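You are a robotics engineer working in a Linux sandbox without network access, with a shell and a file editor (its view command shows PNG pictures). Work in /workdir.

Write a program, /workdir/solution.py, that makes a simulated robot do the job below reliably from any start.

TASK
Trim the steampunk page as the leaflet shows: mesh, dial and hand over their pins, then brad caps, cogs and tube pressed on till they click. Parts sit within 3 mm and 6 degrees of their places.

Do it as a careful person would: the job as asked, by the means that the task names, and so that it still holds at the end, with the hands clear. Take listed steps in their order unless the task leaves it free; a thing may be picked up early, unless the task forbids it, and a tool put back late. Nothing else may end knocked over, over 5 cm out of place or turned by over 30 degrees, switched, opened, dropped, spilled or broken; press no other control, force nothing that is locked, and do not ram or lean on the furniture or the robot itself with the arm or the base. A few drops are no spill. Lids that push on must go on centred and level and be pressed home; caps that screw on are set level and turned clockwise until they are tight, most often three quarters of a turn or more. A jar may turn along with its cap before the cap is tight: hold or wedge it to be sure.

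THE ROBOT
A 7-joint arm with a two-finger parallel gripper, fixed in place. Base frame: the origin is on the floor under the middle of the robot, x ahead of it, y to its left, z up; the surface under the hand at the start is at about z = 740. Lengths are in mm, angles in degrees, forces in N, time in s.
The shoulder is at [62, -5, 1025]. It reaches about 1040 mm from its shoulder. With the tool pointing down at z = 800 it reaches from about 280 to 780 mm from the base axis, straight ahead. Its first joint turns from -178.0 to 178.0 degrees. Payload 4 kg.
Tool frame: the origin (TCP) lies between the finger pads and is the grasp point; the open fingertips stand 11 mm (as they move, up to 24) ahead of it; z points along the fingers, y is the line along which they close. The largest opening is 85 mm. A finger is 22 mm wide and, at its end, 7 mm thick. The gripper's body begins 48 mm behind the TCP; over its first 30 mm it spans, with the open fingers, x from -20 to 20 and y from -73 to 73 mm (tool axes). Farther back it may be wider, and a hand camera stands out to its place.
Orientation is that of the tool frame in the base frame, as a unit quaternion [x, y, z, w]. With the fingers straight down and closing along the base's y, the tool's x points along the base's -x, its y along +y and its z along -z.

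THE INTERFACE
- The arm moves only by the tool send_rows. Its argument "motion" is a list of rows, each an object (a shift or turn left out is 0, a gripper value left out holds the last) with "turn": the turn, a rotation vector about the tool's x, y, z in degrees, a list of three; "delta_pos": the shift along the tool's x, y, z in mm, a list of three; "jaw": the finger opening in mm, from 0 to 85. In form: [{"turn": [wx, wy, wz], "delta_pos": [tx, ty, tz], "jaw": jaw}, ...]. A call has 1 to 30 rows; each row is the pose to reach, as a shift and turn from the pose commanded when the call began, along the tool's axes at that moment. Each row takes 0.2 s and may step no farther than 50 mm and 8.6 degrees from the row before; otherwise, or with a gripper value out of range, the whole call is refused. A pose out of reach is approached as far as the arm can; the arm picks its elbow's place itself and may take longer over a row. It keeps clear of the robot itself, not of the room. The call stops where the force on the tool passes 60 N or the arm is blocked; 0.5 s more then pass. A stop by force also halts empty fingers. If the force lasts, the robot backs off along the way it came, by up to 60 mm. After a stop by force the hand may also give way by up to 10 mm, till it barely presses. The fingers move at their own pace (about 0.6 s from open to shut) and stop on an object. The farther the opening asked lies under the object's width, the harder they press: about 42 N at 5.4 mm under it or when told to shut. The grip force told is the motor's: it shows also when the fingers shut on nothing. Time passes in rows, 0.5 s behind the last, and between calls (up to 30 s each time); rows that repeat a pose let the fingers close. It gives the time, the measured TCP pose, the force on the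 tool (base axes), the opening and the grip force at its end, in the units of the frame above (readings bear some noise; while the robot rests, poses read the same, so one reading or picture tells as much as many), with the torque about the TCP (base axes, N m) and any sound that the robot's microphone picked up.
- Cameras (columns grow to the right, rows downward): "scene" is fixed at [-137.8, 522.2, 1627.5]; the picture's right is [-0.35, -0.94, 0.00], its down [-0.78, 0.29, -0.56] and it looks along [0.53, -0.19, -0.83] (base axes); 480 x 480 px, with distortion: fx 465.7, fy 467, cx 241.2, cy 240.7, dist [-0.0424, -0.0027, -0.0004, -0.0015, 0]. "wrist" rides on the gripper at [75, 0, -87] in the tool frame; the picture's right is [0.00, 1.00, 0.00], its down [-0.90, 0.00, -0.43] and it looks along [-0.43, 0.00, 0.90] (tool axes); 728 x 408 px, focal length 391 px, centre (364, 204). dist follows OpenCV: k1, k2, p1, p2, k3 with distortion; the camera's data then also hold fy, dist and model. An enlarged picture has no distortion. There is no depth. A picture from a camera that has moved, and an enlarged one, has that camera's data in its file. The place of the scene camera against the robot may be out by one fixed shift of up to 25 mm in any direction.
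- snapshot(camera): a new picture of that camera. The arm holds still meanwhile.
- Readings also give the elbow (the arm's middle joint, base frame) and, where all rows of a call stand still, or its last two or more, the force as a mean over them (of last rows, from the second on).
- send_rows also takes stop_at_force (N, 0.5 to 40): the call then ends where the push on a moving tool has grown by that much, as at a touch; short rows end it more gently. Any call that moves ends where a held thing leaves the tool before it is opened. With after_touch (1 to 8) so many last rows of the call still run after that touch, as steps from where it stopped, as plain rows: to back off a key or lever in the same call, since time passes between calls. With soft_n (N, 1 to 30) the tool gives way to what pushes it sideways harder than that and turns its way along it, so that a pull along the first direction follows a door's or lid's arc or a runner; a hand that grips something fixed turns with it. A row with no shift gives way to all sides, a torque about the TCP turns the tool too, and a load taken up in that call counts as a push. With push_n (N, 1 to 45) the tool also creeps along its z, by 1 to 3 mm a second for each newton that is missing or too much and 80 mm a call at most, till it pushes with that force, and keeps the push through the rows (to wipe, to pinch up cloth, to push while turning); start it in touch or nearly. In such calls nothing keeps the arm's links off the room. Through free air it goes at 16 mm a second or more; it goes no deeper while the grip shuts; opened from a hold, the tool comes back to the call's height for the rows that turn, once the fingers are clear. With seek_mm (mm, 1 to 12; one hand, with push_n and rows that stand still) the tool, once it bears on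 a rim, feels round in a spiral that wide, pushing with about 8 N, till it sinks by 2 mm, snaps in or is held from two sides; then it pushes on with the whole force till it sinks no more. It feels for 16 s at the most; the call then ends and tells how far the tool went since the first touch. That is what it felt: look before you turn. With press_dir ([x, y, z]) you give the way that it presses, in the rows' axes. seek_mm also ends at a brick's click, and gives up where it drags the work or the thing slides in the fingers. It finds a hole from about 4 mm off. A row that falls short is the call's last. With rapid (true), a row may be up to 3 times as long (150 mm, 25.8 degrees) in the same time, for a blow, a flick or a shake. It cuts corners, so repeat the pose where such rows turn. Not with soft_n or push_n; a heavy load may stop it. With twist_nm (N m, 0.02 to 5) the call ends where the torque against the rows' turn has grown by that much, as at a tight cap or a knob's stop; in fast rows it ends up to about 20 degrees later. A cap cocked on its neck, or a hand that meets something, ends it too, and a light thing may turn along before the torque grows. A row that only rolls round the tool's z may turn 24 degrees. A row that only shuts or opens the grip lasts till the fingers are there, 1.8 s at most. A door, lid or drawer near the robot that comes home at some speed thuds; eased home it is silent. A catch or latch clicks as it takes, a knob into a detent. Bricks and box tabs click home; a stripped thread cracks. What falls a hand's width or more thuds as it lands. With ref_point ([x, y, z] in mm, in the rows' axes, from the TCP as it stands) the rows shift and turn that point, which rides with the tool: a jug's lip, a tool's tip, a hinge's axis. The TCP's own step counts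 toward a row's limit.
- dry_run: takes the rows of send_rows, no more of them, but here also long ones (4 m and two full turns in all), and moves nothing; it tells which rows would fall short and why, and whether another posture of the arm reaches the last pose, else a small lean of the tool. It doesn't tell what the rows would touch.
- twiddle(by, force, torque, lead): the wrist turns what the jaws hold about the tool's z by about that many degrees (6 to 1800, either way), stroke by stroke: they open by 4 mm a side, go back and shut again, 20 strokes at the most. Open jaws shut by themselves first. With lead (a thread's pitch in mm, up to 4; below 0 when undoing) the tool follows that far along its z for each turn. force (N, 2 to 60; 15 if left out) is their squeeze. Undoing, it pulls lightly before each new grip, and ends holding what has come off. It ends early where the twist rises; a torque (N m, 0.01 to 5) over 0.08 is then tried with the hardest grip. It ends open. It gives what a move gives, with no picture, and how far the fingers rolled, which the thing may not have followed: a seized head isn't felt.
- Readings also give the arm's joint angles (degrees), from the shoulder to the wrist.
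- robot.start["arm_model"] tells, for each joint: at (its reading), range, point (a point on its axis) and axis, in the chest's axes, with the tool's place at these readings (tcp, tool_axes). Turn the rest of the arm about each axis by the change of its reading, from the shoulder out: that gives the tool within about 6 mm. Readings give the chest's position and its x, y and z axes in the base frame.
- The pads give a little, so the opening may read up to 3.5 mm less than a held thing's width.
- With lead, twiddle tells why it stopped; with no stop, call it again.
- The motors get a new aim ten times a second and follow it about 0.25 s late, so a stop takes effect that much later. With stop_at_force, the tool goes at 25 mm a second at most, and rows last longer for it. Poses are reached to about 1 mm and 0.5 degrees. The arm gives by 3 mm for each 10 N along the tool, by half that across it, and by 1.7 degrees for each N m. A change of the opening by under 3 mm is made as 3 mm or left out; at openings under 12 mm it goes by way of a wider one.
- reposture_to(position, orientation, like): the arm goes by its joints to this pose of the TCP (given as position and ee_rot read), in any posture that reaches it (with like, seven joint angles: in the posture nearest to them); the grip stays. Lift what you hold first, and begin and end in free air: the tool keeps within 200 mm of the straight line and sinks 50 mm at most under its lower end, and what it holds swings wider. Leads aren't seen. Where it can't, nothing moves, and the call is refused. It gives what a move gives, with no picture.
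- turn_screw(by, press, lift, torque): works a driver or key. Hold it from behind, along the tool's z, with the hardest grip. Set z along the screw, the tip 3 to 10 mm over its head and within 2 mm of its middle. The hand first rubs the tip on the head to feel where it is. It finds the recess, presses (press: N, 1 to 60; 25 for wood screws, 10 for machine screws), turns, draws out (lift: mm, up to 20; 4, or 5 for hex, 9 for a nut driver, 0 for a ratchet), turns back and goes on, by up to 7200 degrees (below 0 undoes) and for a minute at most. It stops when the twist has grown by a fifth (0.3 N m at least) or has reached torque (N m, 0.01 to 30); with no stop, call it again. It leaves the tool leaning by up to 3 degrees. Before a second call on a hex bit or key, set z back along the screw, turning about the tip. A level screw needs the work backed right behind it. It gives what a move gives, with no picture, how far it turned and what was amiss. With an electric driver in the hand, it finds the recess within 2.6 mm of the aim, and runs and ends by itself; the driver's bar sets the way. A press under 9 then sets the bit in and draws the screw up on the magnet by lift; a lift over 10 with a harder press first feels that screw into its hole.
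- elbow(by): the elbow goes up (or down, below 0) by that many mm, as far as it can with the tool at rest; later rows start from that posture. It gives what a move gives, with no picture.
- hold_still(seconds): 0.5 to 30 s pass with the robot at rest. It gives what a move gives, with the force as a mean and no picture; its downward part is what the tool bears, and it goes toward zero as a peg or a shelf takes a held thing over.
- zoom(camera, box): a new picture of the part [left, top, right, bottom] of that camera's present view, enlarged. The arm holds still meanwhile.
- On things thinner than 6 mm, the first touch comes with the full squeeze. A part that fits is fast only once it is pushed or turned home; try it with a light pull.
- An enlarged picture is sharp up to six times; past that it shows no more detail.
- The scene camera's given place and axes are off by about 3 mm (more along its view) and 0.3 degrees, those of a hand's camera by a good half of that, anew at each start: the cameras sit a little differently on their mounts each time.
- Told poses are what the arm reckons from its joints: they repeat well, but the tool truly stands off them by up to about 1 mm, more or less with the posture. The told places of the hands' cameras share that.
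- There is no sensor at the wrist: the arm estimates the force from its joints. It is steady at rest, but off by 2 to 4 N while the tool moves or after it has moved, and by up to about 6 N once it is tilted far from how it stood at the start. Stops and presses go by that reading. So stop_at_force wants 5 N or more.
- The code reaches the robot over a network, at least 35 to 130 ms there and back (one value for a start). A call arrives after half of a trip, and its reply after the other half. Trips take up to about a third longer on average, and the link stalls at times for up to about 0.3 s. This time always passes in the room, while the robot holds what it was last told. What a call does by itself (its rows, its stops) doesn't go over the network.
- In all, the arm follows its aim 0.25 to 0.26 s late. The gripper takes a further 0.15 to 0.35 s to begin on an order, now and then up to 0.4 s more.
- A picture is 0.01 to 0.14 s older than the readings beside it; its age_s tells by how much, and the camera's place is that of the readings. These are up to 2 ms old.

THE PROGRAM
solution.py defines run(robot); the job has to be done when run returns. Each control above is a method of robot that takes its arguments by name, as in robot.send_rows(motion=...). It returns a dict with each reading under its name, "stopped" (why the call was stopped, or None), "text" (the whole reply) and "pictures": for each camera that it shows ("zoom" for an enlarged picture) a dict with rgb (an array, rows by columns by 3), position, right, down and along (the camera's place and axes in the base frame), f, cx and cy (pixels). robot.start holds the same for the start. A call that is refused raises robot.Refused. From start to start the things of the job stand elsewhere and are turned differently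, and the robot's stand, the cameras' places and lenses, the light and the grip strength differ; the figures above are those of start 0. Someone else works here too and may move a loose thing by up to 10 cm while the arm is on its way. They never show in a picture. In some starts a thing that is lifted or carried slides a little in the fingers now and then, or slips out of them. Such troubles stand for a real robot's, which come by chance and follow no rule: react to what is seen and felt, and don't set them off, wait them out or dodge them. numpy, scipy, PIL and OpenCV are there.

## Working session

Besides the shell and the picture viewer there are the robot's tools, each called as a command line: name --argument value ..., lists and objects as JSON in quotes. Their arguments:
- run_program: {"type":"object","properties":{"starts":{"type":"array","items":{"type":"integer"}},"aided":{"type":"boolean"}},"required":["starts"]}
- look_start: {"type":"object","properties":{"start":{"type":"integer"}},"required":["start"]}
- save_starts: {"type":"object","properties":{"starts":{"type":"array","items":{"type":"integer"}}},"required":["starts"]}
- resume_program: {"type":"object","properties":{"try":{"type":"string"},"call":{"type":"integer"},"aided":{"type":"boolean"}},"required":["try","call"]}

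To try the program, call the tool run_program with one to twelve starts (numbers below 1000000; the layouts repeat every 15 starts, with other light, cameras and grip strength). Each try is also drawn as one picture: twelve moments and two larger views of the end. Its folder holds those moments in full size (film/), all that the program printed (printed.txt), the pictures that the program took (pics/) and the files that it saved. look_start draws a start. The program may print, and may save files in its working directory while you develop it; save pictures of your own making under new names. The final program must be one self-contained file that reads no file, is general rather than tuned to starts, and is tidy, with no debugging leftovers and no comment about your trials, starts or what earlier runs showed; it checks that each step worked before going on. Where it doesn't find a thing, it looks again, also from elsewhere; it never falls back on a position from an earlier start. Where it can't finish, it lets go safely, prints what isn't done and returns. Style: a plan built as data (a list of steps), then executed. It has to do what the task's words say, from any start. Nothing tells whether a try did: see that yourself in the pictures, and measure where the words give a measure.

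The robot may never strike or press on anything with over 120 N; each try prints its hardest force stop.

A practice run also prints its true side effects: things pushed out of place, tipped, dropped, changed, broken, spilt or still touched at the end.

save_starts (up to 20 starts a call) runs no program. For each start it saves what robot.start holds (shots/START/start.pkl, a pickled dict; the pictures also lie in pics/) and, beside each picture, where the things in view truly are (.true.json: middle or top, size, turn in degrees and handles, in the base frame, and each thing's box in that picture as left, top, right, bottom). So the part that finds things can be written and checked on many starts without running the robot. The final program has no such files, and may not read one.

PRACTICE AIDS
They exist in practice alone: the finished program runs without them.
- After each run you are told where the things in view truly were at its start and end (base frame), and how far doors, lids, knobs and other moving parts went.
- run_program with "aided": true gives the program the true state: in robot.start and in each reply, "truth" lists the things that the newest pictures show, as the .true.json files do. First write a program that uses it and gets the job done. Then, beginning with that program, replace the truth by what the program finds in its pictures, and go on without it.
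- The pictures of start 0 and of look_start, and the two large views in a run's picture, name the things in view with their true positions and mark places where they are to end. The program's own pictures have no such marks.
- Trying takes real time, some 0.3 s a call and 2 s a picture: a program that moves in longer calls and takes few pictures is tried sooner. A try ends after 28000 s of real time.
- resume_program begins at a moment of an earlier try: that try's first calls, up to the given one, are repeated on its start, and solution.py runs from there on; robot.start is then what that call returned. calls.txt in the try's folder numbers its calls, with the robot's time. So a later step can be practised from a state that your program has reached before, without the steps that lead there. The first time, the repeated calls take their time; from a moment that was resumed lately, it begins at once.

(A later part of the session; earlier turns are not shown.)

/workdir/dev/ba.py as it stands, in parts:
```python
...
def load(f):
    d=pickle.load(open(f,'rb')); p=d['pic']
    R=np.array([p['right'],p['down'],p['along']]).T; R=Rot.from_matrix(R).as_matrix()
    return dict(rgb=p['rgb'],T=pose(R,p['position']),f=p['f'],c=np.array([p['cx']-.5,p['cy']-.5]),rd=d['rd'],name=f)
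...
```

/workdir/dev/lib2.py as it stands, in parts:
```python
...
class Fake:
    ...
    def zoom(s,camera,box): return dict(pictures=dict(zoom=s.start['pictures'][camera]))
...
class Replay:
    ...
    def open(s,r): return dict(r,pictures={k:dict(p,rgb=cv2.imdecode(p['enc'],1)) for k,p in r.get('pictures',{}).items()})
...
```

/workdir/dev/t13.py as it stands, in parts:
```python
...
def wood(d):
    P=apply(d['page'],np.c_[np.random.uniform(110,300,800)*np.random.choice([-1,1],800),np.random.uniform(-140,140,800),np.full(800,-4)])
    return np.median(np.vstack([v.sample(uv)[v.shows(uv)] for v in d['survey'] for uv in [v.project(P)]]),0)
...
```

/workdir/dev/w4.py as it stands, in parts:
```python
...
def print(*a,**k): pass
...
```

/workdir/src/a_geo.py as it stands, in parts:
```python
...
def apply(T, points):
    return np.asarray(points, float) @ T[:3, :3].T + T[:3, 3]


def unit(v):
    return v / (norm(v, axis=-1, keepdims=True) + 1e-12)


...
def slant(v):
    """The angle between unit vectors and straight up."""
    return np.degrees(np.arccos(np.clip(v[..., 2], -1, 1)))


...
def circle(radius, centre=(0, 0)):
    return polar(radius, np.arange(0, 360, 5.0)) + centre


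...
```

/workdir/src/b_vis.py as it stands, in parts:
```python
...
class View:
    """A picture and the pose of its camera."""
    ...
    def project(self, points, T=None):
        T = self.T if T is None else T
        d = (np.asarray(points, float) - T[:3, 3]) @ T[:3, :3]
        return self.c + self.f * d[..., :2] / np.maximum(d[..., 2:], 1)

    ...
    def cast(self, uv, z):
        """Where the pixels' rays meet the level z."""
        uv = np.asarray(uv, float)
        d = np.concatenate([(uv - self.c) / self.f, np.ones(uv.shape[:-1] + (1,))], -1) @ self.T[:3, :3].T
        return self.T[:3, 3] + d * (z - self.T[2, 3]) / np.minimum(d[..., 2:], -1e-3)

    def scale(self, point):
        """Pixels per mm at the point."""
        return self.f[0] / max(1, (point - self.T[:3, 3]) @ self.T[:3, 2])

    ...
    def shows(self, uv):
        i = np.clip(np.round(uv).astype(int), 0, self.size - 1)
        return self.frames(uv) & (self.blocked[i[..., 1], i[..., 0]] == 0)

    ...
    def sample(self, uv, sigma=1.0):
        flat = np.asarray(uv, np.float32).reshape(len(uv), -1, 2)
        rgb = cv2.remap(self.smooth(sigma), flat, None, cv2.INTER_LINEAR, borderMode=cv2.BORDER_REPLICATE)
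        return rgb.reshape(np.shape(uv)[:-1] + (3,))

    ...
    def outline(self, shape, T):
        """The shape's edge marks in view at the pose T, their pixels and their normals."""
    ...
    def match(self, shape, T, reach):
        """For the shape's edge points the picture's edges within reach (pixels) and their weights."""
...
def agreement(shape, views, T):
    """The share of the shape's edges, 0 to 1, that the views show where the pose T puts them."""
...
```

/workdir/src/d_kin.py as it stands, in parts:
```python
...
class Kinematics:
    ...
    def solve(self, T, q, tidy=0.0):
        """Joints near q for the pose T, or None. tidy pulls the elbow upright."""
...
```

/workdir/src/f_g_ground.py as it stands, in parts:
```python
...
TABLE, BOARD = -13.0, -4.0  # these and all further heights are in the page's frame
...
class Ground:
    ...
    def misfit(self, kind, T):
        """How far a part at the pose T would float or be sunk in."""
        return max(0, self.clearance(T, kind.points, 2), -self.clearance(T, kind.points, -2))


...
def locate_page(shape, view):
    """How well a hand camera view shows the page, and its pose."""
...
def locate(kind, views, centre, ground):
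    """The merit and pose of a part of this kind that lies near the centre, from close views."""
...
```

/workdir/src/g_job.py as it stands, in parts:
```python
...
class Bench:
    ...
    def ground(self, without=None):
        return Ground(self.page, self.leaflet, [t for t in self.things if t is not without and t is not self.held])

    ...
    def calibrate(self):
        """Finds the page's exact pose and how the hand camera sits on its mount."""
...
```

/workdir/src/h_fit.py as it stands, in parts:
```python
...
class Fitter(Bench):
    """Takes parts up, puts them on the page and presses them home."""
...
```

run_program --starts '[159,160,161,162,163,164,165,166,167,168,169,170]'

```text
start 159: the program ran to its end; ended at 805 s after 462 calls; force stops 0; side effects: none; picture: runs/056_start159/film.png
truly, at the start (base frame, mm): stiffened mesh patch middle [237.0, 647.0, 758.0], turned -45.0 degrees; pocket watch dial middle [526.0, 441.0, 753.0], turned 152.0 degrees; red watch hand middle [489.0, 376.0, 753.0], turned -43.0 degrees; silver brad cap middle [187.0, 373.0, 746.0], turned 23.0 degrees; silver brad cap middle [480.0, 299.0, 755.0], turned 127.0 degrees; silver brad cap middle [433.0, 319.0, 755.0], turned 180.0 degrees; large page cog middle [37.0, 576.0, 756.0], turned -136.0 degrees; middle page cog middle [11.0, 653.0, 747.0], turned 143.0 degrees; small page cog middle [114.0, 465.0, 754.0], turned 72.0 degrees; teal glitter tube middle [235.0, 829.0, 747.0], turned 177.0 degrees; mesh-printed board page middle [308.0, 484.0, 763.0], turned -45.0 degrees; page project board middle [308.0, 484.0, 748.0], turned -45.0 degrees
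truly, at the end (base frame, mm): stiffened mesh patch middle [297.0, 545.0, 754.0], turned -45.0 degrees; pocket watch dial middle [384.0, 505.0, 757.0], turned -44.0 degrees; red watch hand middle [388.0, 498.0, 765.0], turned -15.0 degrees; silver brad cap middle [271.0, 520.0, 761.0], turned -28.0 degrees; silver brad cap middle [380.0, 500.0, 775.0], turned -130.0 degrees; silver brad cap middle [322.0, 570.0, 761.0], turned 154.0 degrees; large page cog middle [293.0, 400.0, 762.0], turned -165.0 degrees; middle page cog middle [293.0, 448.0, 762.0], turned -45.0 degrees; small page cog middle [327.0, 442.0, 762.0], turned -5.0 degrees; teal glitter tube middle [213.0, 455.0, 764.0], turned -45.0 degrees; mesh-printed board page middle [308.0, 485.0, 763.0], turned -45.0 degrees; page project board middle [308.0, 484.0, 748.0], turned -45.0 degrees; page leaflet middle [433.0, 798.0, 873.0], turned -46.0 degrees
The page is trimmed.

start 160: the program ran to its end; ended at 769 s after 463 calls; force stops 0; side effects: none; picture: runs/056_start160/film.png
truly, at the start (base frame, mm): stiffened mesh patch middle [525.0, 340.0, 758.0], turned -90.0 degrees; pocket watch dial middle [609.0, -12.0, 752.0], turned -14.0 degrees; red watch hand middle [575.0, -110.0, 753.0], turned -114.0 degrees; silver brad cap middle [334.0, -57.0, 755.0], turned -107.0 degrees; silver brad cap middle [435.0, 30.0, 755.0], turned -115.0 degrees; silver brad cap middle [395.0, 29.0, 755.0], turned -4.0 degrees; large page cog middle [431.0, 460.0, 756.0], turned 2.0 degrees; middle page cog middle [359.0, 477.0, 756.0], turned -54.0 degrees; small page cog middle [362.0, 389.0, 756.0], turned -179.0 degrees; teal glitter tube middle [561.0, 462.0, 756.0], turned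 -19.0 degrees; mesh-printed board page middle [460.0, 175.0, 763.0], turned -90.0 degrees; page project board middle [460.0, 175.0, 748.0], turned -90.0 degrees; page leaflet middle [804.0, 188.0, 873.0], turned -84.0 degrees
truly, at the end (base frame, mm): stiffened mesh patch middle [495.0, 225.0, 754.0], turned -90.0 degrees; pocket watch dial middle [529.0, 135.0, 757.0], turned -90.0 degrees; red watch hand middle [526.0, 128.0, 765.0], turned -63.0 degrees; silver brad cap middle [459.0, 226.0, 761.0], turned -172.0 degrees; silver brad cap middle [522.0, 136.0, 775.0], turned -48.0 degrees; silver brad cap middle [531.0, 226.0, 761.0], turned -111.0 degrees; large page cog middle [390.0, 126.0, 762.0], turned -30.0 degrees; middle page cog middle [423.0, 159.0, 762.0], turned -90.0 degrees; small page cog middle [443.0, 131.0, 762.0], turned -130.0 degrees; teal glitter tube middle [372.0, 222.0, 764.0], turned 91.0 degrees; mesh-printed board page middle [460.0, 176.0, 763.0], turned -90.0 degrees; page project board middle [460.0, 175.0, 748.0], turned -90.0 degrees; page leaflet middle [804.0, 188.0, 873.0], turned -84.0 degrees
The page is trimmed.

start 161: the program ran to its end; ended at 1054 s after 600 calls; force stops 0; side effects: none; picture: runs/056_start161/film.png
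truly, at the start (base frame, mm): stiffened mesh patch middle [525.0, 240.0, 758.0], turned -90.0 degrees; pocket watch dial middle [573.0, -217.0, 753.0], turned 157.0 degrees; red watch hand middle [619.0, 90.0, 745.0], turned -67.0 degrees; silver brad cap middle [477.0, -41.0, 755.0], turned 100.0 degrees; silver brad cap middle [284.0, -50.0, 747.0], turned 75.0 degrees; silver brad cap middle [300.0, 32.0, 746.0], turned 57.0 degrees; large page cog middle [434.0, 398.0, 753.0], turned -9.0 degrees; middle page cog middle [368.0, 357.0, 756.0], turned 87.0 degrees; small page cog middle [303.0, 343.0, 752.0], turned 104.0 degrees; teal glitter tube middle [603.0, 359.0, 756.0], turned 53.0 degrees; mesh-printed board page middle [460.0, 75.0, 763.0], turned -90.0 degrees; page project board middle [460.0, 75.0, 748.0], turned -90.0 degrees; page leaflet middle [787.0, 75.0, 873.0], turned -80.0 degrees
truly, at the end (base frame, mm): stiffened mesh patch middle [495.0, 125.0, 754.0], turned -90.0 degrees; pocket watch dial middle [530.0, 35.0, 757.0], turned -90.0 degrees; red watch hand middle [526.0, 28.0, 765.0], turned -61.0 degrees; silver brad cap middle [522.0, 35.0, 775.0], turned 45.0 degrees; silver brad cap middle [459.0, 125.0, 761.0], turned 108.0 degrees; silver brad cap middle [531.0, 125.0, 761.0], turned 85.0 degrees; large page cog middle [390.0, 25.0, 762.0], turned -150.0 degrees; middle page cog middle [424.0, 59.0, 762.0], turned -90.0 degrees; small page cog middle [444.0, 31.0, 762.0], turned -50.0 degrees; teal glitter tube middle [372.0, 121.0, 764.0], turned -90.0 degrees; mesh-printed board page middle [460.0, 75.0, 763.0], turned -90.0 degrees; page project board middle [460.0, 75.0, 748.0], turned -90.0 degrees; page leaflet middle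 [787.0, 75.0, 873.0], turned -80.0 degrees
The page is trimmed.

start 162: the program ran to its end; ended at 736 s after 434 calls; force stops 0; side effects: none; picture: runs/056_start162/film.png
truly, at the start (base frame, mm): stiffened mesh patch middle [272.0, 541.0, 758.0], turned -45.0 degrees; pocket watch dial middle [644.0, 283.0, 753.0], turned 113.0 degrees; red watch hand middle [435.0, 508.0, 749.0], turned 24.0 degrees; silver brad cap middle [384.0, 237.0, 755.0], turned -25.0 degrees; silver brad cap middle [344.0, 201.0, 755.0], turned 133.0 degrees; silver brad cap middle [446.0, 100.0, 755.0], turned -31.0 degrees; large page cog middle [111.0, 378.0, 752.0], turned -46.0 degrees; middle page cog middle [146.0, 563.0, 756.0], turned 122.0 degrees; small page cog middle [91.0, 459.0, 756.0], turned 34.0 degrees; teal glitter tube middle [179.0, 676.0, 752.0], turned -27.0 degrees
truly, at the end (base frame, mm): stiffened mesh patch middle [332.0, 439.0, 754.0], turned -45.0 degrees; pocket watch dial middle [420.0, 400.0, 757.0], turned -44.0 degrees; red watch hand middle [424.0, 392.0, 765.0], turned -13.0 degrees; silver brad cap middle [307.0, 414.0, 761.0], turned 23.0 degrees; silver brad cap middle [358.0, 464.0, 761.0], turned -101.0 degrees; silver brad cap middle [415.0, 394.0, 775.0], turned 166.0 degrees; large page cog middle [329.0, 294.0, 762.0], turned -105.0 degrees; middle page cog middle [329.0, 342.0, 762.0], turned -44.0 degrees; small page cog middle [363.0, 336.0, 762.0], turned -124.0 degrees; teal glitter tube middle [248.0, 349.0, 764.0], turned 135.0 degrees; mesh-printed board page middle [343.0, 379.0, 763.0], turned -45.0 degrees; page project board middle [343.0, 378.0, 748.0], turned -45.0 degrees; page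 leaflet middle [641.0, 545.0, 873.0], turned -44.0 degrees
The page is trimmed.

start 163: the program ran to its end; ended at 765 s after 450 calls; force stops 0; side effects: none; picture: runs/056_start163/film.png
truly, at the start (base frame, mm): stiffened mesh patch middle [237.0, 718.0, 758.0], turned -45.0 degrees; pocket watch dial middle [509.0, 454.0, 753.0], turned 36.0 degrees; silver brad cap middle [402.0, 296.0, 755.0], turned -166.0 degrees; silver brad cap middle [407.0, 465.0, 755.0], turned -155.0 degrees; silver brad cap middle [192.0, 438.0, 746.0], turned 146.0 degrees; large page cog middle [90.0, 557.0, 754.0], turned 62.0 degrees; middle page cog middle [134.0, 663.0, 756.0], turned 81.0 degrees; small page cog middle [149.0, 598.0, 756.0], turned -67.0 degrees; teal glitter tube middle [107.0, 824.0, 747.0], turned 62.0 degrees; mesh-printed board page middle [308.0, 555.0, 763.0], turned -45.0 degrees; page project board middle [308.0, 555.0, 748.0], turned -45.0 degrees
truly, at the end (base frame, mm): stiffened mesh patch middle [297.0, 616.0, 754.0], turned -45.0 degrees; pocket watch dial middle [385.0, 576.0, 757.0], turned -44.0 degrees; red watch hand middle [388.0, 569.0, 765.0], turned -14.0 degrees; silver brad cap middle [271.0, 590.0, 761.0], turned 179.0 degrees; silver brad cap middle [380.0, 571.0, 775.0], turned -131.0 degrees; silver brad cap middle [322.0, 641.0, 761.0], turned 65.0 degrees; large page cog middle [293.0, 471.0, 762.0], turned 15.0 degrees; middle page cog middle [293.0, 518.0, 762.0], turned -45.0 degrees; small page cog middle [327.0, 512.0, 762.0], turned 156.0 degrees; teal glitter tube middle [213.0, 526.0, 764.0], turned -45.0 degrees; mesh-printed board page middle [307.0, 556.0, 763.0], turned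 -45.0 degrees; page project board middle [307.0, 555.0, 748.0], turned -45.0 degrees; page leaflet middle [592.0, 733.0, 873.0], turned -38.0 degrees
The page is trimmed.

start 164: the program ran to its end; ended at 698 s after 413 calls; force stops 0; side effects: none; picture: runs/056_start164/film.png
truly, at the start (base frame, mm): stiffened mesh patch middle [272.0, 612.0, 758.0], turned -45.0 degrees; pocket watch dial middle [551.0, 396.0, 753.0], turned -50.0 degrees; red watch hand middle [521.0, 454.0, 753.0], turned -36.0 degrees; silver brad cap middle [376.0, 221.0, 755.0], turned 126.0 degrees; silver brad cap middle [354.0, 250.0, 755.0], turned 58.0 degrees; silver brad cap middle [284.0, 279.0, 746.0], turned 98.0 degrees; large page cog middle [168.0, 462.0, 756.0], turned 40.0 degrees; middle page cog middle [18.0, 544.0, 752.0], turned -131.0 degrees; small page cog middle [83.0, 654.0, 747.0], turned 41.0 degrees; teal glitter tube middle [184.0, 759.0, 752.0], turned 160.0 degrees; mesh-printed board page middle [343.0, 449.0, 763.0], turned -45.0 degrees; page project board middle [343.0, 449.0, 748.0], turned -45.0 degrees
truly, at the end (base frame, mm): stiffened mesh patch middle [332.0, 510.0, 754.0], turned -45.0 degrees; pocket watch dial middle [420.0, 470.0, 757.0], turned -45.0 degrees; red watch hand middle [424.0, 462.0, 765.0], turned -14.0 degrees; silver brad cap middle [358.0, 535.0, 761.0], turned -7.0 degrees; silver brad cap middle [415.0, 465.0, 775.0], turned -51.0 degrees; silver brad cap middle [307.0, 484.0, 761.0], turned -131.0 degrees; large page cog middle [329.0, 365.0, 762.0], turned 15.0 degrees; middle page cog middle [329.0, 412.0, 762.0], turned -45.0 degrees; small page cog middle [363.0, 406.0,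 762.0], turned -86.0 degrees; teal glitter tube middle [248.0, 420.0, 764.0], turned -45.0 degrees; mesh-printed board page middle [343.0, 449.0, 763.0], turned -45.0 degrees; page project board middle [343.0, 449.0, 748.0], turned -45.0 degrees; page leaflet middle [499.0, 752.0, 873.0], turned -62.0 degrees
The page is trimmed.

start 165: the program ran to its end; ended at 910 s after 521 calls; force stops 0; side effects: none; picture: runs/056_start165/film.png
truly, at the start (base frame, mm): stiffened mesh patch middle [308.0, 576.0, 758.0], turned -45.0 degrees; pocket watch dial middle [688.0, 269.0, 750.0], turned -66.0 degrees; red watch hand middle [594.0, 278.0, 753.0], turned 61.0 degrees; silver brad cap middle [289.0, 280.0, 746.0], turned -18.0 degrees; silver brad cap middle [377.0, 234.0, 755.0], turned -11.0 degrees; silver brad cap middle [544.0, 173.0, 755.0], turned -108.0 degrees; large page cog middle [237.0, 491.0, 756.0], turned 62.0 degrees; middle page cog middle [182.0, 639.0, 756.0], turned 32.0 degrees; small page cog middle [153.0, 475.0, 756.0], turned 42.0 degrees; teal glitter tube middle [269.0, 714.0, 756.0], turned 140.0 degrees; mesh-printed board page middle [378.0, 414.0, 763.0], turned -45.0 degrees; page project board middle [378.0, 414.0, 748.0], turned -45.0 degrees; page leaflet middle [621.0, 597.0, 873.0], turned -53.0 degrees
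truly, at the end (base frame, mm): stiffened mesh patch middle [368.0, 474.0, 754.0], turned -45.0 degrees; pocket watch dial middle [456.0, 435.0, 757.0], turned -46.0 degrees; red watch hand middle [459.0, 426.0, 765.0], turned -16.0 degrees; silver brad cap middle [393.0, 499.0, 761.0], turned -135.0 degrees; silver brad cap middle [451.0, 429.0, 775.0], turned -73.0 degrees; silver brad cap middle [342.0, 448.0, 761.0], turned 2.0 degrees; large page cog middle [365.0, 329.0, 762.0], turned 15.0 degrees; middle page cog middle [364.0, 376.0, 762.0], turned -45.0 degrees; small page cog middle [398.0, 370.0, 762.0], turned -86.0 degrees; teal glitter tube middle [284.0, 384.0, 764.0], turned -45.0 degrees; mesh-printed board page middle [379.0, 414.0, 763.0], turned -45.0 degrees; page project board middle [378.0, 414.0, 748.0], turned -45.0 degrees; page leaflet middle [621.0, 597.0, 873.0], turned -53.0 degrees
The page is trimmed.

start 166: the program ran to its end; ended at 800 s after 469 calls; force stops 0; side effects: none; picture: runs/056_start166/film.png
truly, at the start (base frame, mm): stiffened mesh patch middle [272.0, 682.0, 758.0], turned -45.0 degrees; pocket watch dial middle [548.0, 509.0, 753.0], turned 146.0 degrees; red watch hand middle [598.0, 428.0, 753.0], turned 91.0 degrees; silver brad cap middle [168.0, 516.0, 755.0], turned 55.0 degrees; silver brad cap middle [447.0, 287.0, 755.0], turned -113.0 degrees; silver brad cap middle [482.0, 225.0, 755.0], turned -132.0 degrees; large page cog middle [377.0, 320.0, 756.0], turned -92.0 degrees; middle page cog middle [132.0, 581.0, 756.0], turned 102.0 degrees; small page cog middle [251.0, 393.0, 752.0], turned -142.0 degrees; teal glitter tube middle [209.0, 741.0, 756.0], turned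 -137.0 degrees; mesh-printed board page middle [343.0, 520.0, 763.0], turned -45.0 degrees; page project board middle [343.0, 520.0, 748.0], turned -45.0 degrees
truly, at the end (base frame, mm): stiffened mesh patch middle [332.0, 581.0, 754.0], turned -45.0 degrees; pocket watch dial middle [421.0, 540.0, 757.0], turned -45.0 degrees; red watch hand middle [423.0, 533.0, 765.0], turned -15.0 degrees; silver brad cap middle [415.0, 535.0, 775.0], turned -63.0 degrees; silver brad cap middle [307.0, 555.0, 761.0], turned 135.0 degrees; silver brad cap middle [358.0, 605.0, 761.0], turned -170.0 degrees; large page cog middle [328.0, 435.0, 762.0], turned -105.0 degrees; middle page cog middle [328.0, 482.0, 762.0], turned -44.0 degrees; small page cog middle [362.0, 476.0, 762.0], turned 32.0 degrees; teal glitter tube middle [248.0, 490.0, 764.0], turned 135.0 degrees; mesh-printed board page middle [343.0, 520.0, 763.0], turned -45.0 degrees; page project board middle [343.0, 520.0, 748.0], turned -45.0 degrees; page leaflet middle [547.0, 795.0, 873.0], turned -46.0 degrees
The page is trimmed.

start 167: the program ran to its end; ended at 781 s after 461 calls; force stops 0; side effects: none; picture: runs/056_start167/film.png
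truly, at the start (base frame, mm): stiffened mesh patch middle [272.0, 612.0, 758.0], turned -45.0 degrees; pocket watch dial middle [551.0, 367.0, 753.0], turned 84.0 degrees; red watch hand middle [638.0, 353.0, 753.0], turned 33.0 degrees; silver brad cap middle [288.0, 271.0, 746.0], turned 141.0 degrees; silver brad cap middle [371.0, 297.0, 755.0], turned -173.0 degrees; silver brad cap middle [338.0, 253.0, 755.0], turned 146.0 degrees; large page cog middle [117.0, 526.0, 756.0], turned 95.0 degrees; middle page cog middle [27.0, 591.0, 752.0], turned -79.0 degrees; small page cog middle [212.0, 628.0, 756.0], turned 121.0 degrees; teal glitter tube middle [169.0, 801.0, 747.0], turned -143.0 degrees; mesh-printed board page middle [343.0, 449.0, 763.0], turned -45.0 degrees; page project board middle [343.0, 449.0, 748.0], turned -45.0 degrees
truly, at the end (base frame, mm): stiffened mesh patch middle [332.0, 509.0, 754.0], turned -45.0 degrees; pocket watch dial middle [420.0, 469.0, 757.0], turned -46.0 degrees; red watch hand middle [423.0, 462.0, 765.0], turned -17.0 degrees; silver brad cap middle [307.0, 483.0, 761.0], turned 4.0 degrees; silver brad cap middle [415.0, 464.0, 775.0], turned -3.0 degrees; silver brad cap middle [357.0, 534.0, 761.0], turned 93.0 degrees; large page cog middle [329.0, 364.0, 762.0], turned 75.0 degrees; middle page cog middle [329.0, 411.0, 762.0], turned -45.0 degrees; small page cog middle [363.0, 405.0, 762.0], turned -8.0 degrees; teal glitter tube middle [248.0, 419.0, 764.0], turned 135.0 degrees; mesh-printed board page middle [343.0, 449.0, 763.0], turned -45.0 degrees; page project board middle [343.0, 449.0, 748.0], turned -45.0 degrees; page leaflet middle [569.0, 700.0, 873.0], turned -62.0 degrees
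The page is trimmed.

start 168: the program ran to its end; ended at 739 s after 446 calls; force stops 0; side effects: none; picture: runs/056_start168/film.png
truly, at the start (base frame, mm): stiffened mesh patch middle [308.0, 576.0, 758.0], turned -45.0 degrees; pocket watch dial middle [605.0, 403.0, 751.0], turned 47.0 degrees; red watch hand middle [572.0, 297.0, 753.0], turned 21.0 degrees; silver brad cap middle [460.0, 197.0, 755.0], turned -73.0 degrees; silver brad cap middle [409.0, 247.0, 755.0], turned 106.0 degrees; silver brad cap middle [423.0, 185.0, 755.0], turned 57.0 degrees; large page cog middle [244.0, 517.0, 756.0], turned -36.0 degrees; middle page cog middle [130.0, 468.0, 756.0], turned -135.0 degrees; small page cog middle [84.0, 569.0, 753.0], turned -5.0 degrees; teal glitter tube middle [306.0, 731.0, 751.0], turned -126.0 degrees
truly, at the end (base frame, mm): stiffened mesh patch middle [368.0, 475.0, 754.0], turned -45.0 degrees; pocket watch dial middle [456.0, 435.0, 757.0], turned -45.0 degrees; red watch hand middle [459.0, 427.0, 765.0], turned -12.0 degrees; silver brad cap middle [393.0, 500.0, 761.0], turned -109.0 degrees; silver brad cap middle [451.0, 430.0, 775.0], turned 14.0 degrees; silver brad cap middle [342.0, 449.0, 761.0], turned 1.0 degrees; large page cog middle [364.0, 329.0, 762.0], turned -105.0 degrees; middle page cog middle [364.0, 377.0, 762.0], turned -45.0 degrees; small page cog middle [398.0, 371.0, 762.0], turned -165.0 degrees; teal glitter tube middle [284.0, 384.0, 764.0], turned 135.0 degrees; mesh-printed board page middle [378.0, 414.0, 763.0], turned -45.0 degrees; page project board middle [378.0, 414.0, 748.0], turned -45.0 degrees; page leaflet middle [605.0, 636.0, 873.0], turned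 -49.0 degrees
The page is trimmed.

start 169: the program ran to its end; ended at 790 s after 465 calls; force stops 0; side effects: none; picture: runs/056_start169/film.png
truly, at the start (base frame, mm): stiffened mesh patch middle [525.0, 190.0, 758.0], turned -90.0 degrees; pocket watch dial middle [606.0, -275.0, 753.0], turned 153.0 degrees; red watch hand middle [558.0, -199.0, 753.0], turned -14.0 degrees; silver brad cap middle [296.0, 71.0, 746.0], turned -36.0 degrees; silver brad cap middle [302.0, 12.0, 746.0], turned 114.0 degrees; silver brad cap middle [347.0, -282.0, 755.0], turned 88.0 degrees; large page cog middle [413.0, -131.0, 756.0], turned 22.0 degrees; middle page cog middle [494.0, 332.0, 756.0], turned 161.0 degrees; small page cog middle [296.0, 153.0, 747.0], turned -10.0 degrees; teal glitter tube middle [567.0, 266.0, 756.0], turned -38.0 degrees; mesh-printed board page middle [460.0, 25.0, 763.0], turned -90.0 degrees; page project board middle [460.0, 25.0, 748.0], turned -90.0 degrees; page leaflet middle [793.0, -51.0, 873.0], turned -82.0 degrees
truly, at the end (base frame, mm): stiffened mesh patch middle [495.0, 74.0, 754.0], turned -90.0 degrees; pocket watch dial middle [530.0, -14.0, 757.0], turned -90.0 degrees; red watch hand middle [526.0, -22.0, 765.0], turned -61.0 degrees; silver brad cap middle [522.0, -15.0, 775.0], turned 63.0 degrees; silver brad cap middle [459.0, 75.0, 761.0], turned -127.0 degrees; silver brad cap middle [531.0, 75.0, 761.0], turned 4.0 degrees; large page cog middle [390.0, -25.0, 762.0], turned -150.0 degrees; middle page cog middle [424.0, 9.0, 762.0], turned -90.0 degrees; small page cog middle [444.0, -20.0, 762.0], turned -90.0 degrees; teal glitter tube middle [372.0, 71.0, 764.0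], turned 90.0 degrees; mesh-printed board page middle [460.0, 25.0, 763.0], turned -90.0 degrees; page project board middle [460.0, 25.0, 748.0], turned -90.0 degrees; page leaflet middle [793.0, -51.0, 873.0], turned -82.0 degrees
The page is trimmed.

start 170: the program ran to its end; ended at 1869 s after 1278 calls; force stops 0; side effects: none; picture: runs/056_start170/film.png
truly, at the start (base frame, mm): stiffened mesh patch middle [308.0, 647.0, 758.0], turned -45.0 degrees; pocket watch dial middle [607.0, 392.0, 753.0], turned 102.0 degrees; red watch hand middle [612.0, 468.0, 745.0], turned -40.0 degrees; silver brad cap middle [530.0, 210.0, 755.0], turned 95.0 degrees; silver brad cap middle [491.0, 195.0, 755.0], turned 126.0 degrees; silver brad cap middle [433.0, 311.0, 755.0], turned -141.0 degrees; large page cog middle [176.0, 665.0, 756.0], turned -110.0 degrees; middle page cog middle [133.0, 510.0, 753.0], turned 15.0 degrees; small page cog middle [57.0, 613.0, 752.0], turned -172.0 degrees; teal glitter tube middle [282.0, 812.0, 747.0], turned 148.0 degrees
truly, at the end (base frame, mm): stiffened mesh patch middle [369.0, 545.0, 754.0], turned -45.0 degrees; pocket watch dial middle [456.0, 505.0, 757.0], turned -45.0 degrees; red watch hand middle [459.0, 498.0, 765.0], turned -13.0 degrees; silver brad cap middle [510.0, 334.0, 756.0], turned -51.0 degrees; silver brad cap middle [451.0, 500.0, 775.0], turned 99.0 degrees; silver brad cap middle [436.0, 284.0, 756.0], turned -167.0 degrees; large page cog middle [176.0, 665.0, 756.0], turned -110.0 degrees; middle page cog middle [133.0, 510.0, 753.0], turned 15.0 degrees; small page cog middle [57.0, 613.0, 752.0], turned -172.0 degrees; teal glitter tube middle [282.0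, 812.0, 747.0], turned 148.0 degrees; mesh-printed board page middle [379.0, 484.0, 763.0], turned -45.0 degrees; page project board middle [378.0, 484.0, 748.0], turned -45.0 degrees; page leaflet middle [639.0, 683.0, 873.0], turned -28.0 degrees
Stopped: cap: it has moved
Not done: cap, cap, large cog, middle cog, small cog, tube
```

```bash
cd /workdir && cmp solution.py final_v5.py && ls runs/056_start170/pics/*.png | wc -l && cat > /tmp/m.py <<'E'
import cv2,glob,numpy as np,json,re,sys
d,lo,hi=sys.argv[1],int(sys.argv[2]),int(sys.argv[3])
num=lambda f:int(re.findall(r'(\d+)_',f.split('/')[-1])[0])
fs=sorted(glob.glob(f'/workdir/runs/{d}/pics/*zoom.png'),key=num)
fs=[f for f in fs if json.load(open(f[:-3]+'json'))['position'][2]<1000]
print(len(fs))
fs=fs[lo:hi]
ims=[]
for f in fs:
    im=cv2.resize(cv2.imread(f),(240,135)); cv2.putText(im,str(num(f)),(4,16),0,0.5,(255,255,0),1); ims.append(im)
while len(ims)%8: ims.append(ims[0]*0)
cv2.imwrite('/tmp/m.png',np.vstack([np.hstack(ims[i:i+8]) for i in range(0,len(ims),8)]))
E
python /tmp/m.py 056_start170 30 110
```

```text
560
211
```

View /tmp/m.png

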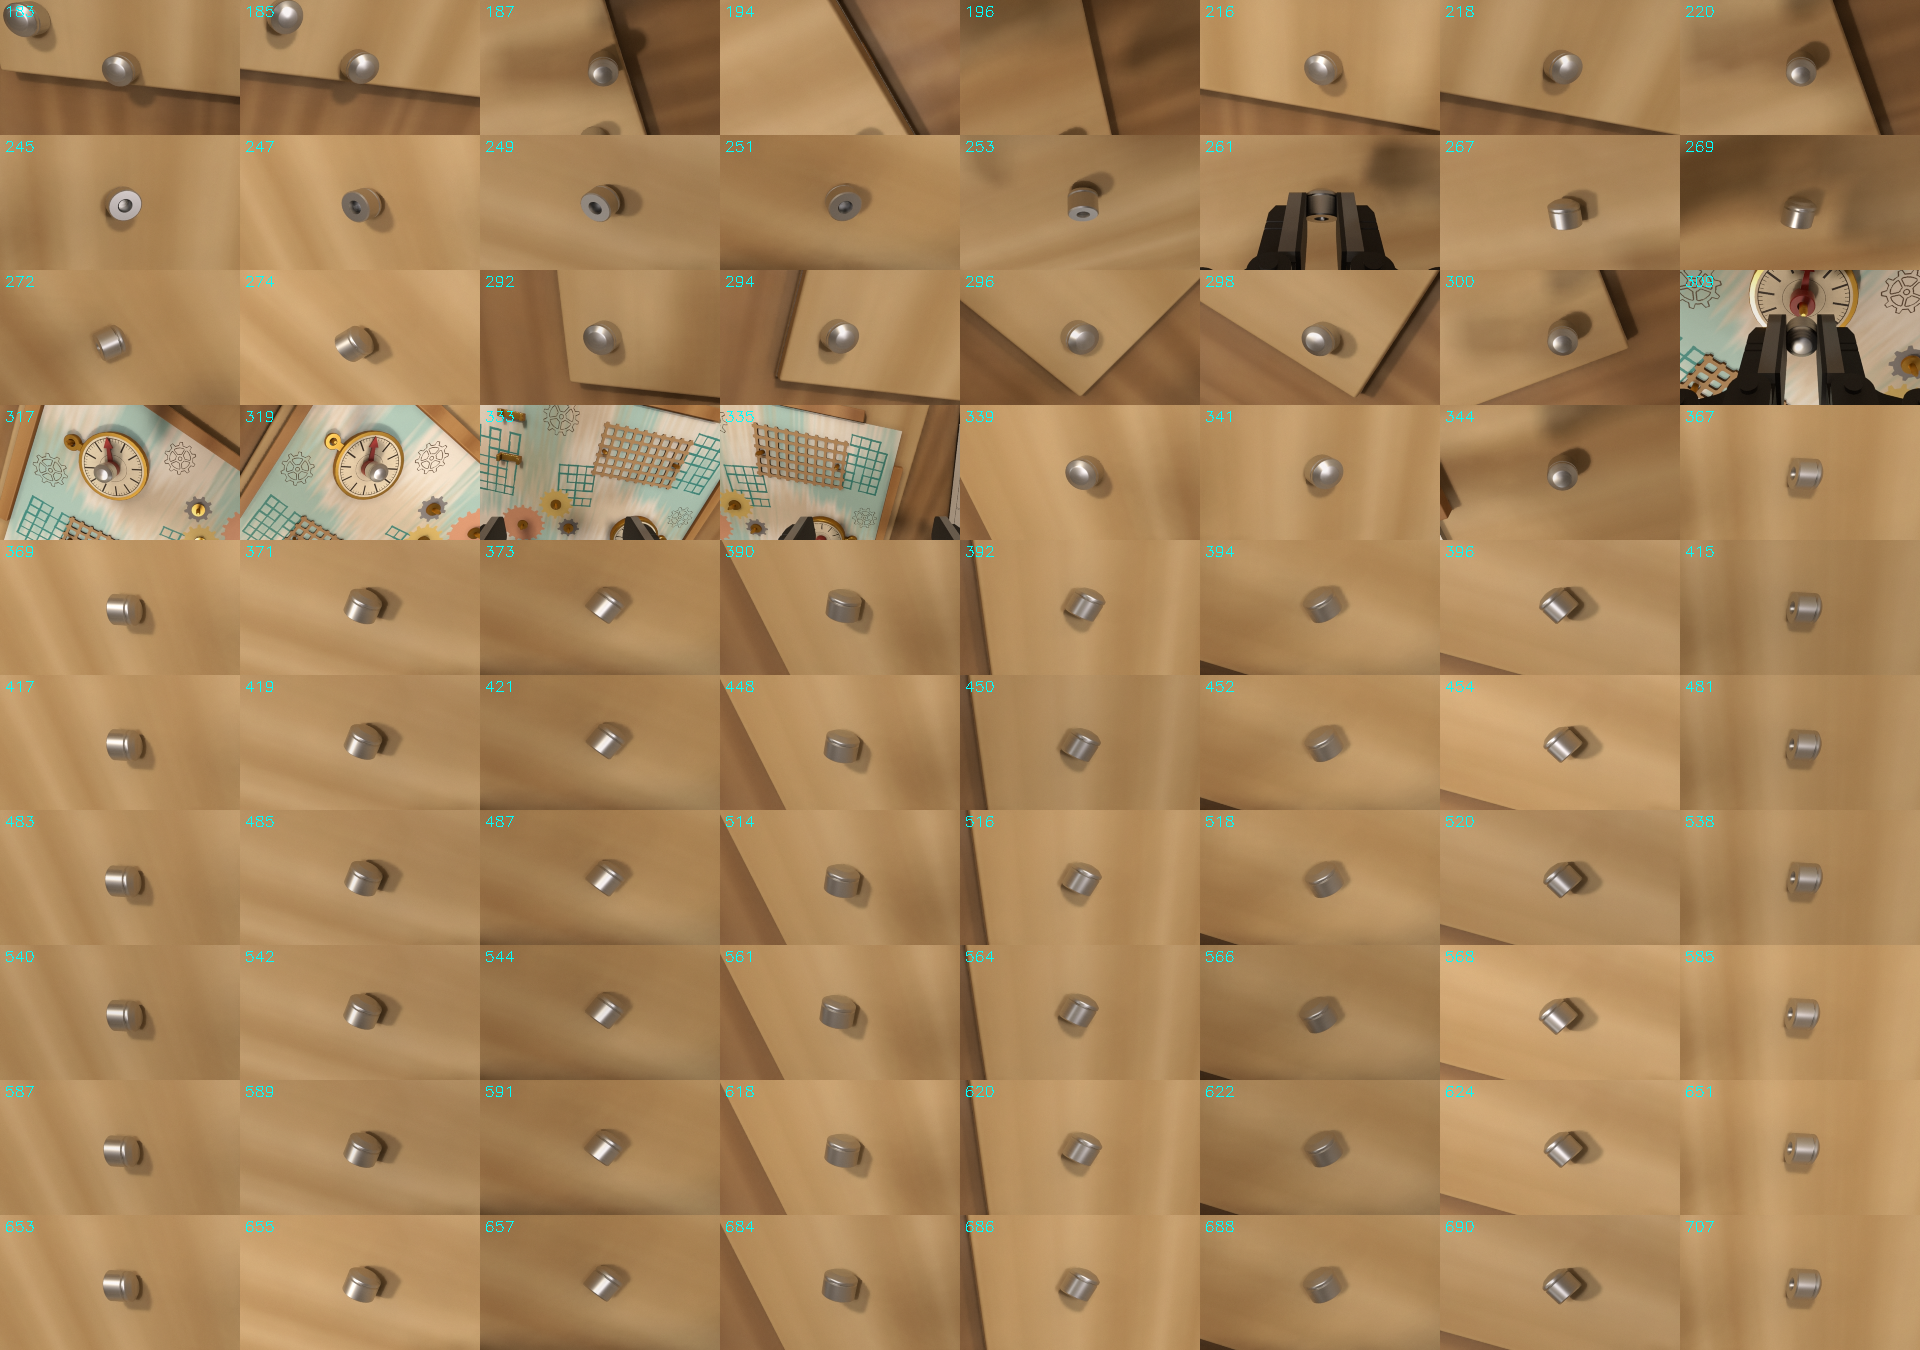

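```bash
cd /workdir && ls runs/056_start170/pics | grep png | sort -n | head -22 | tr '\n' ' '; cat >> dev/lib2.py <<'E'

def saved(d):
    """A Fitter calibrated from the pictures that a final build saved, and a loader of its views."""
    import re
    files={int(os.path.basename(f).split('_')[0]):f for f in sorted(glob.glob(f'/workdir/runs/{d}/pics/*.png'))}
    def load(i): return dict(json.load(open(files[i][:-3]+'json')),rgb=cv2.imread(files[i])[:,:,::-1])
    f=Fitter(Fake(20)); wrists=[i for i in sorted(files) if 'wrist' in files[i] and i>0]
    f.arm.wood[:]=(205,160,108)
    while True:
        s,f.page=locate_page(f.artwork,View(load(wrists.pop(0))))
        if s>0.35: break
    f.look=lambda *a,**k:[View(load(wrists.pop(0)),f.arm.mount,f.arm.wood)]
    f.calibrate()
    view=lambda i:View(load(i),f.arm.mount,f.arm.wood)
    views=[view(i) for i in sorted(files) if 'zoom' in files[i]][:5]
    bare=apply(f.page,[(x,y,BOARD) for x in np.r_[-300:-110:10,120:310:10] for y in range(-140,141,10)])
    f.arm.wood[:]=np.median(np.vstack([v.sample(v.project(bare))[v.shows(v.project(bare))] for v in views]),0)
    return f,view
def aimed(vs):
    A=[np.eye(3)-np.outer(d,d) for v in vs for d in [unit(v.cast(v.size/2,753)-v.T[:3,3])]]
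    return np.linalg.solve(sum(A),sum(M@v.T[:3,3] for M,v in zip(A,vs)))
E
cat > dev/w5.py <<'E'
exec(open('/workdir/dev/lib2.py').read())
f,view=saved('056_start170'); k=f.kinds['cap']; print(f.arm.wood); out=[]
for a,b in ((216,218),(245,247),(267,269),(272,274),(367,369),(371,373),(390,392),(394,396)):
    vs=[view(a),view(b)]; s,T=locate(k,vs,aimed(vs),f.ground())
    tint=[v.tint(v.sample(v.project(apply(T,k.shape.spots))),'grey').mean().round(2) for v in vs]
    rgb=[v.sample(v.project(apply(T,k.shape.spots))).mean(0) for v in vs]
    print(a,'%.2f'%s,apply(T,k.shape.middle).round(1),'tilt %.0f'%slant(T[:3,2]),'agree',[round(agreement(k.shape,[v],T),2) for v in vs],'tint',np.array(tint),rgb[0].round(),'misfit %.1f'%f.ground().misfit(k,T))
    for v in vs:
        c=v.project(apply(T,k.shape.middle)); im=cv2.resize(cv2.getRectSubPix(v.rgb,(160,160),tuple(map(float,c))),None,fx=3,fy=3,interpolation=cv2.INTER_CUBIC)
        uv=v.outline(k.shape,T)[1]; w=v.match(k.shape,T,max(1.2,.25*v.scale(T[:3,3])))[-1]
        for p,x in zip(uv,w): cv2.circle(im,tuple(((p-c+80)*3).astype(int).tolist()),1,(0,255,0) if x>.25 else (255,0,0),-1)
        out.append(im)
cv2.imwrite('/tmp/w5.png',np.vstack([np.hstack(out[i:i+4]) for i in range(0,16,4)])[:,:,::-1])
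E
OMP_NUM_THREADS=1 python dev/w5.py
```

```text
000_scene.png 000_wrist.png 001_scene.png 003_wrist.png 009_wrist.png 011_wrist.png 014_wrist.png 016_wrist.png 020_wrist.png 023_zoom.png 025_zoom.png 027_zoom.png 030_zoom.png 032_zoom.png 035_zoom.png 038_zoom.png 040_zoom.png 043_zoom.png 054_zoom.png 055_wrist.png 063_zoom.png 066_zoom.png calibrated [ 0.53  1.43  0.89  0.26  0.07 -0.12] [377.85 483.64 753.43] [ -0.05   0.02 -44.87] 0.47 [2115, 2202, 1740, 1788, 2045]
[193.93 151.86 101.74]
216 0.57 [580.4 280.9 755.3] tilt 0 agree [np.float32(0.81), np.float32(0.24)] tint [1.   0.98] [154. 141. 131.] misfit 0.0
245 0.48 [517.9 334.7 754.5] tilt 168 agree [np.float32(0.46), np.float32(0.81)] tint [1.   0.42] [159. 152. 149.] misfit 0.8
267 0.27 [509.1 331.  755.4] tilt 0 agree [np.float32(0.32), np.float32(0.28)] tint [0.71 0.83] [133. 119. 106.] misfit 0.0
272 0.34 [509.2 333.2 755.6] tilt 86 agree [np.float32(0.36), np.float32(0.75)] tint [0.8  0.06] [148. 132. 116.] misfit 0.9
367 0.32 [509.5 333.5 755.8] tilt 87 agree [np.float32(0.38), np.float32(0.67)] tint [0.99 0.06] [151. 137. 125.] misfit 0.6
371 0.29 [508.7 332.4 758.5] tilt 34 agree [np.float32(0.51), np.float32(0.23)] tint [0.9  0.71] [150. 138. 126.] misfit 0.6
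390 0.29 [435.9 282.8 755.5] tilt 0 agree [np.float32(0.19), np.float32(0.35)] tint [0.91 0.95] [124. 111.  97.] misfit 0.0
394 0.24 [435.6 282.  755.7] tilt 26 agree [np.float32(0.4), np.float32(0.24)] tint [1.   0.97] [117. 104.  90.] misfit 1.9
```

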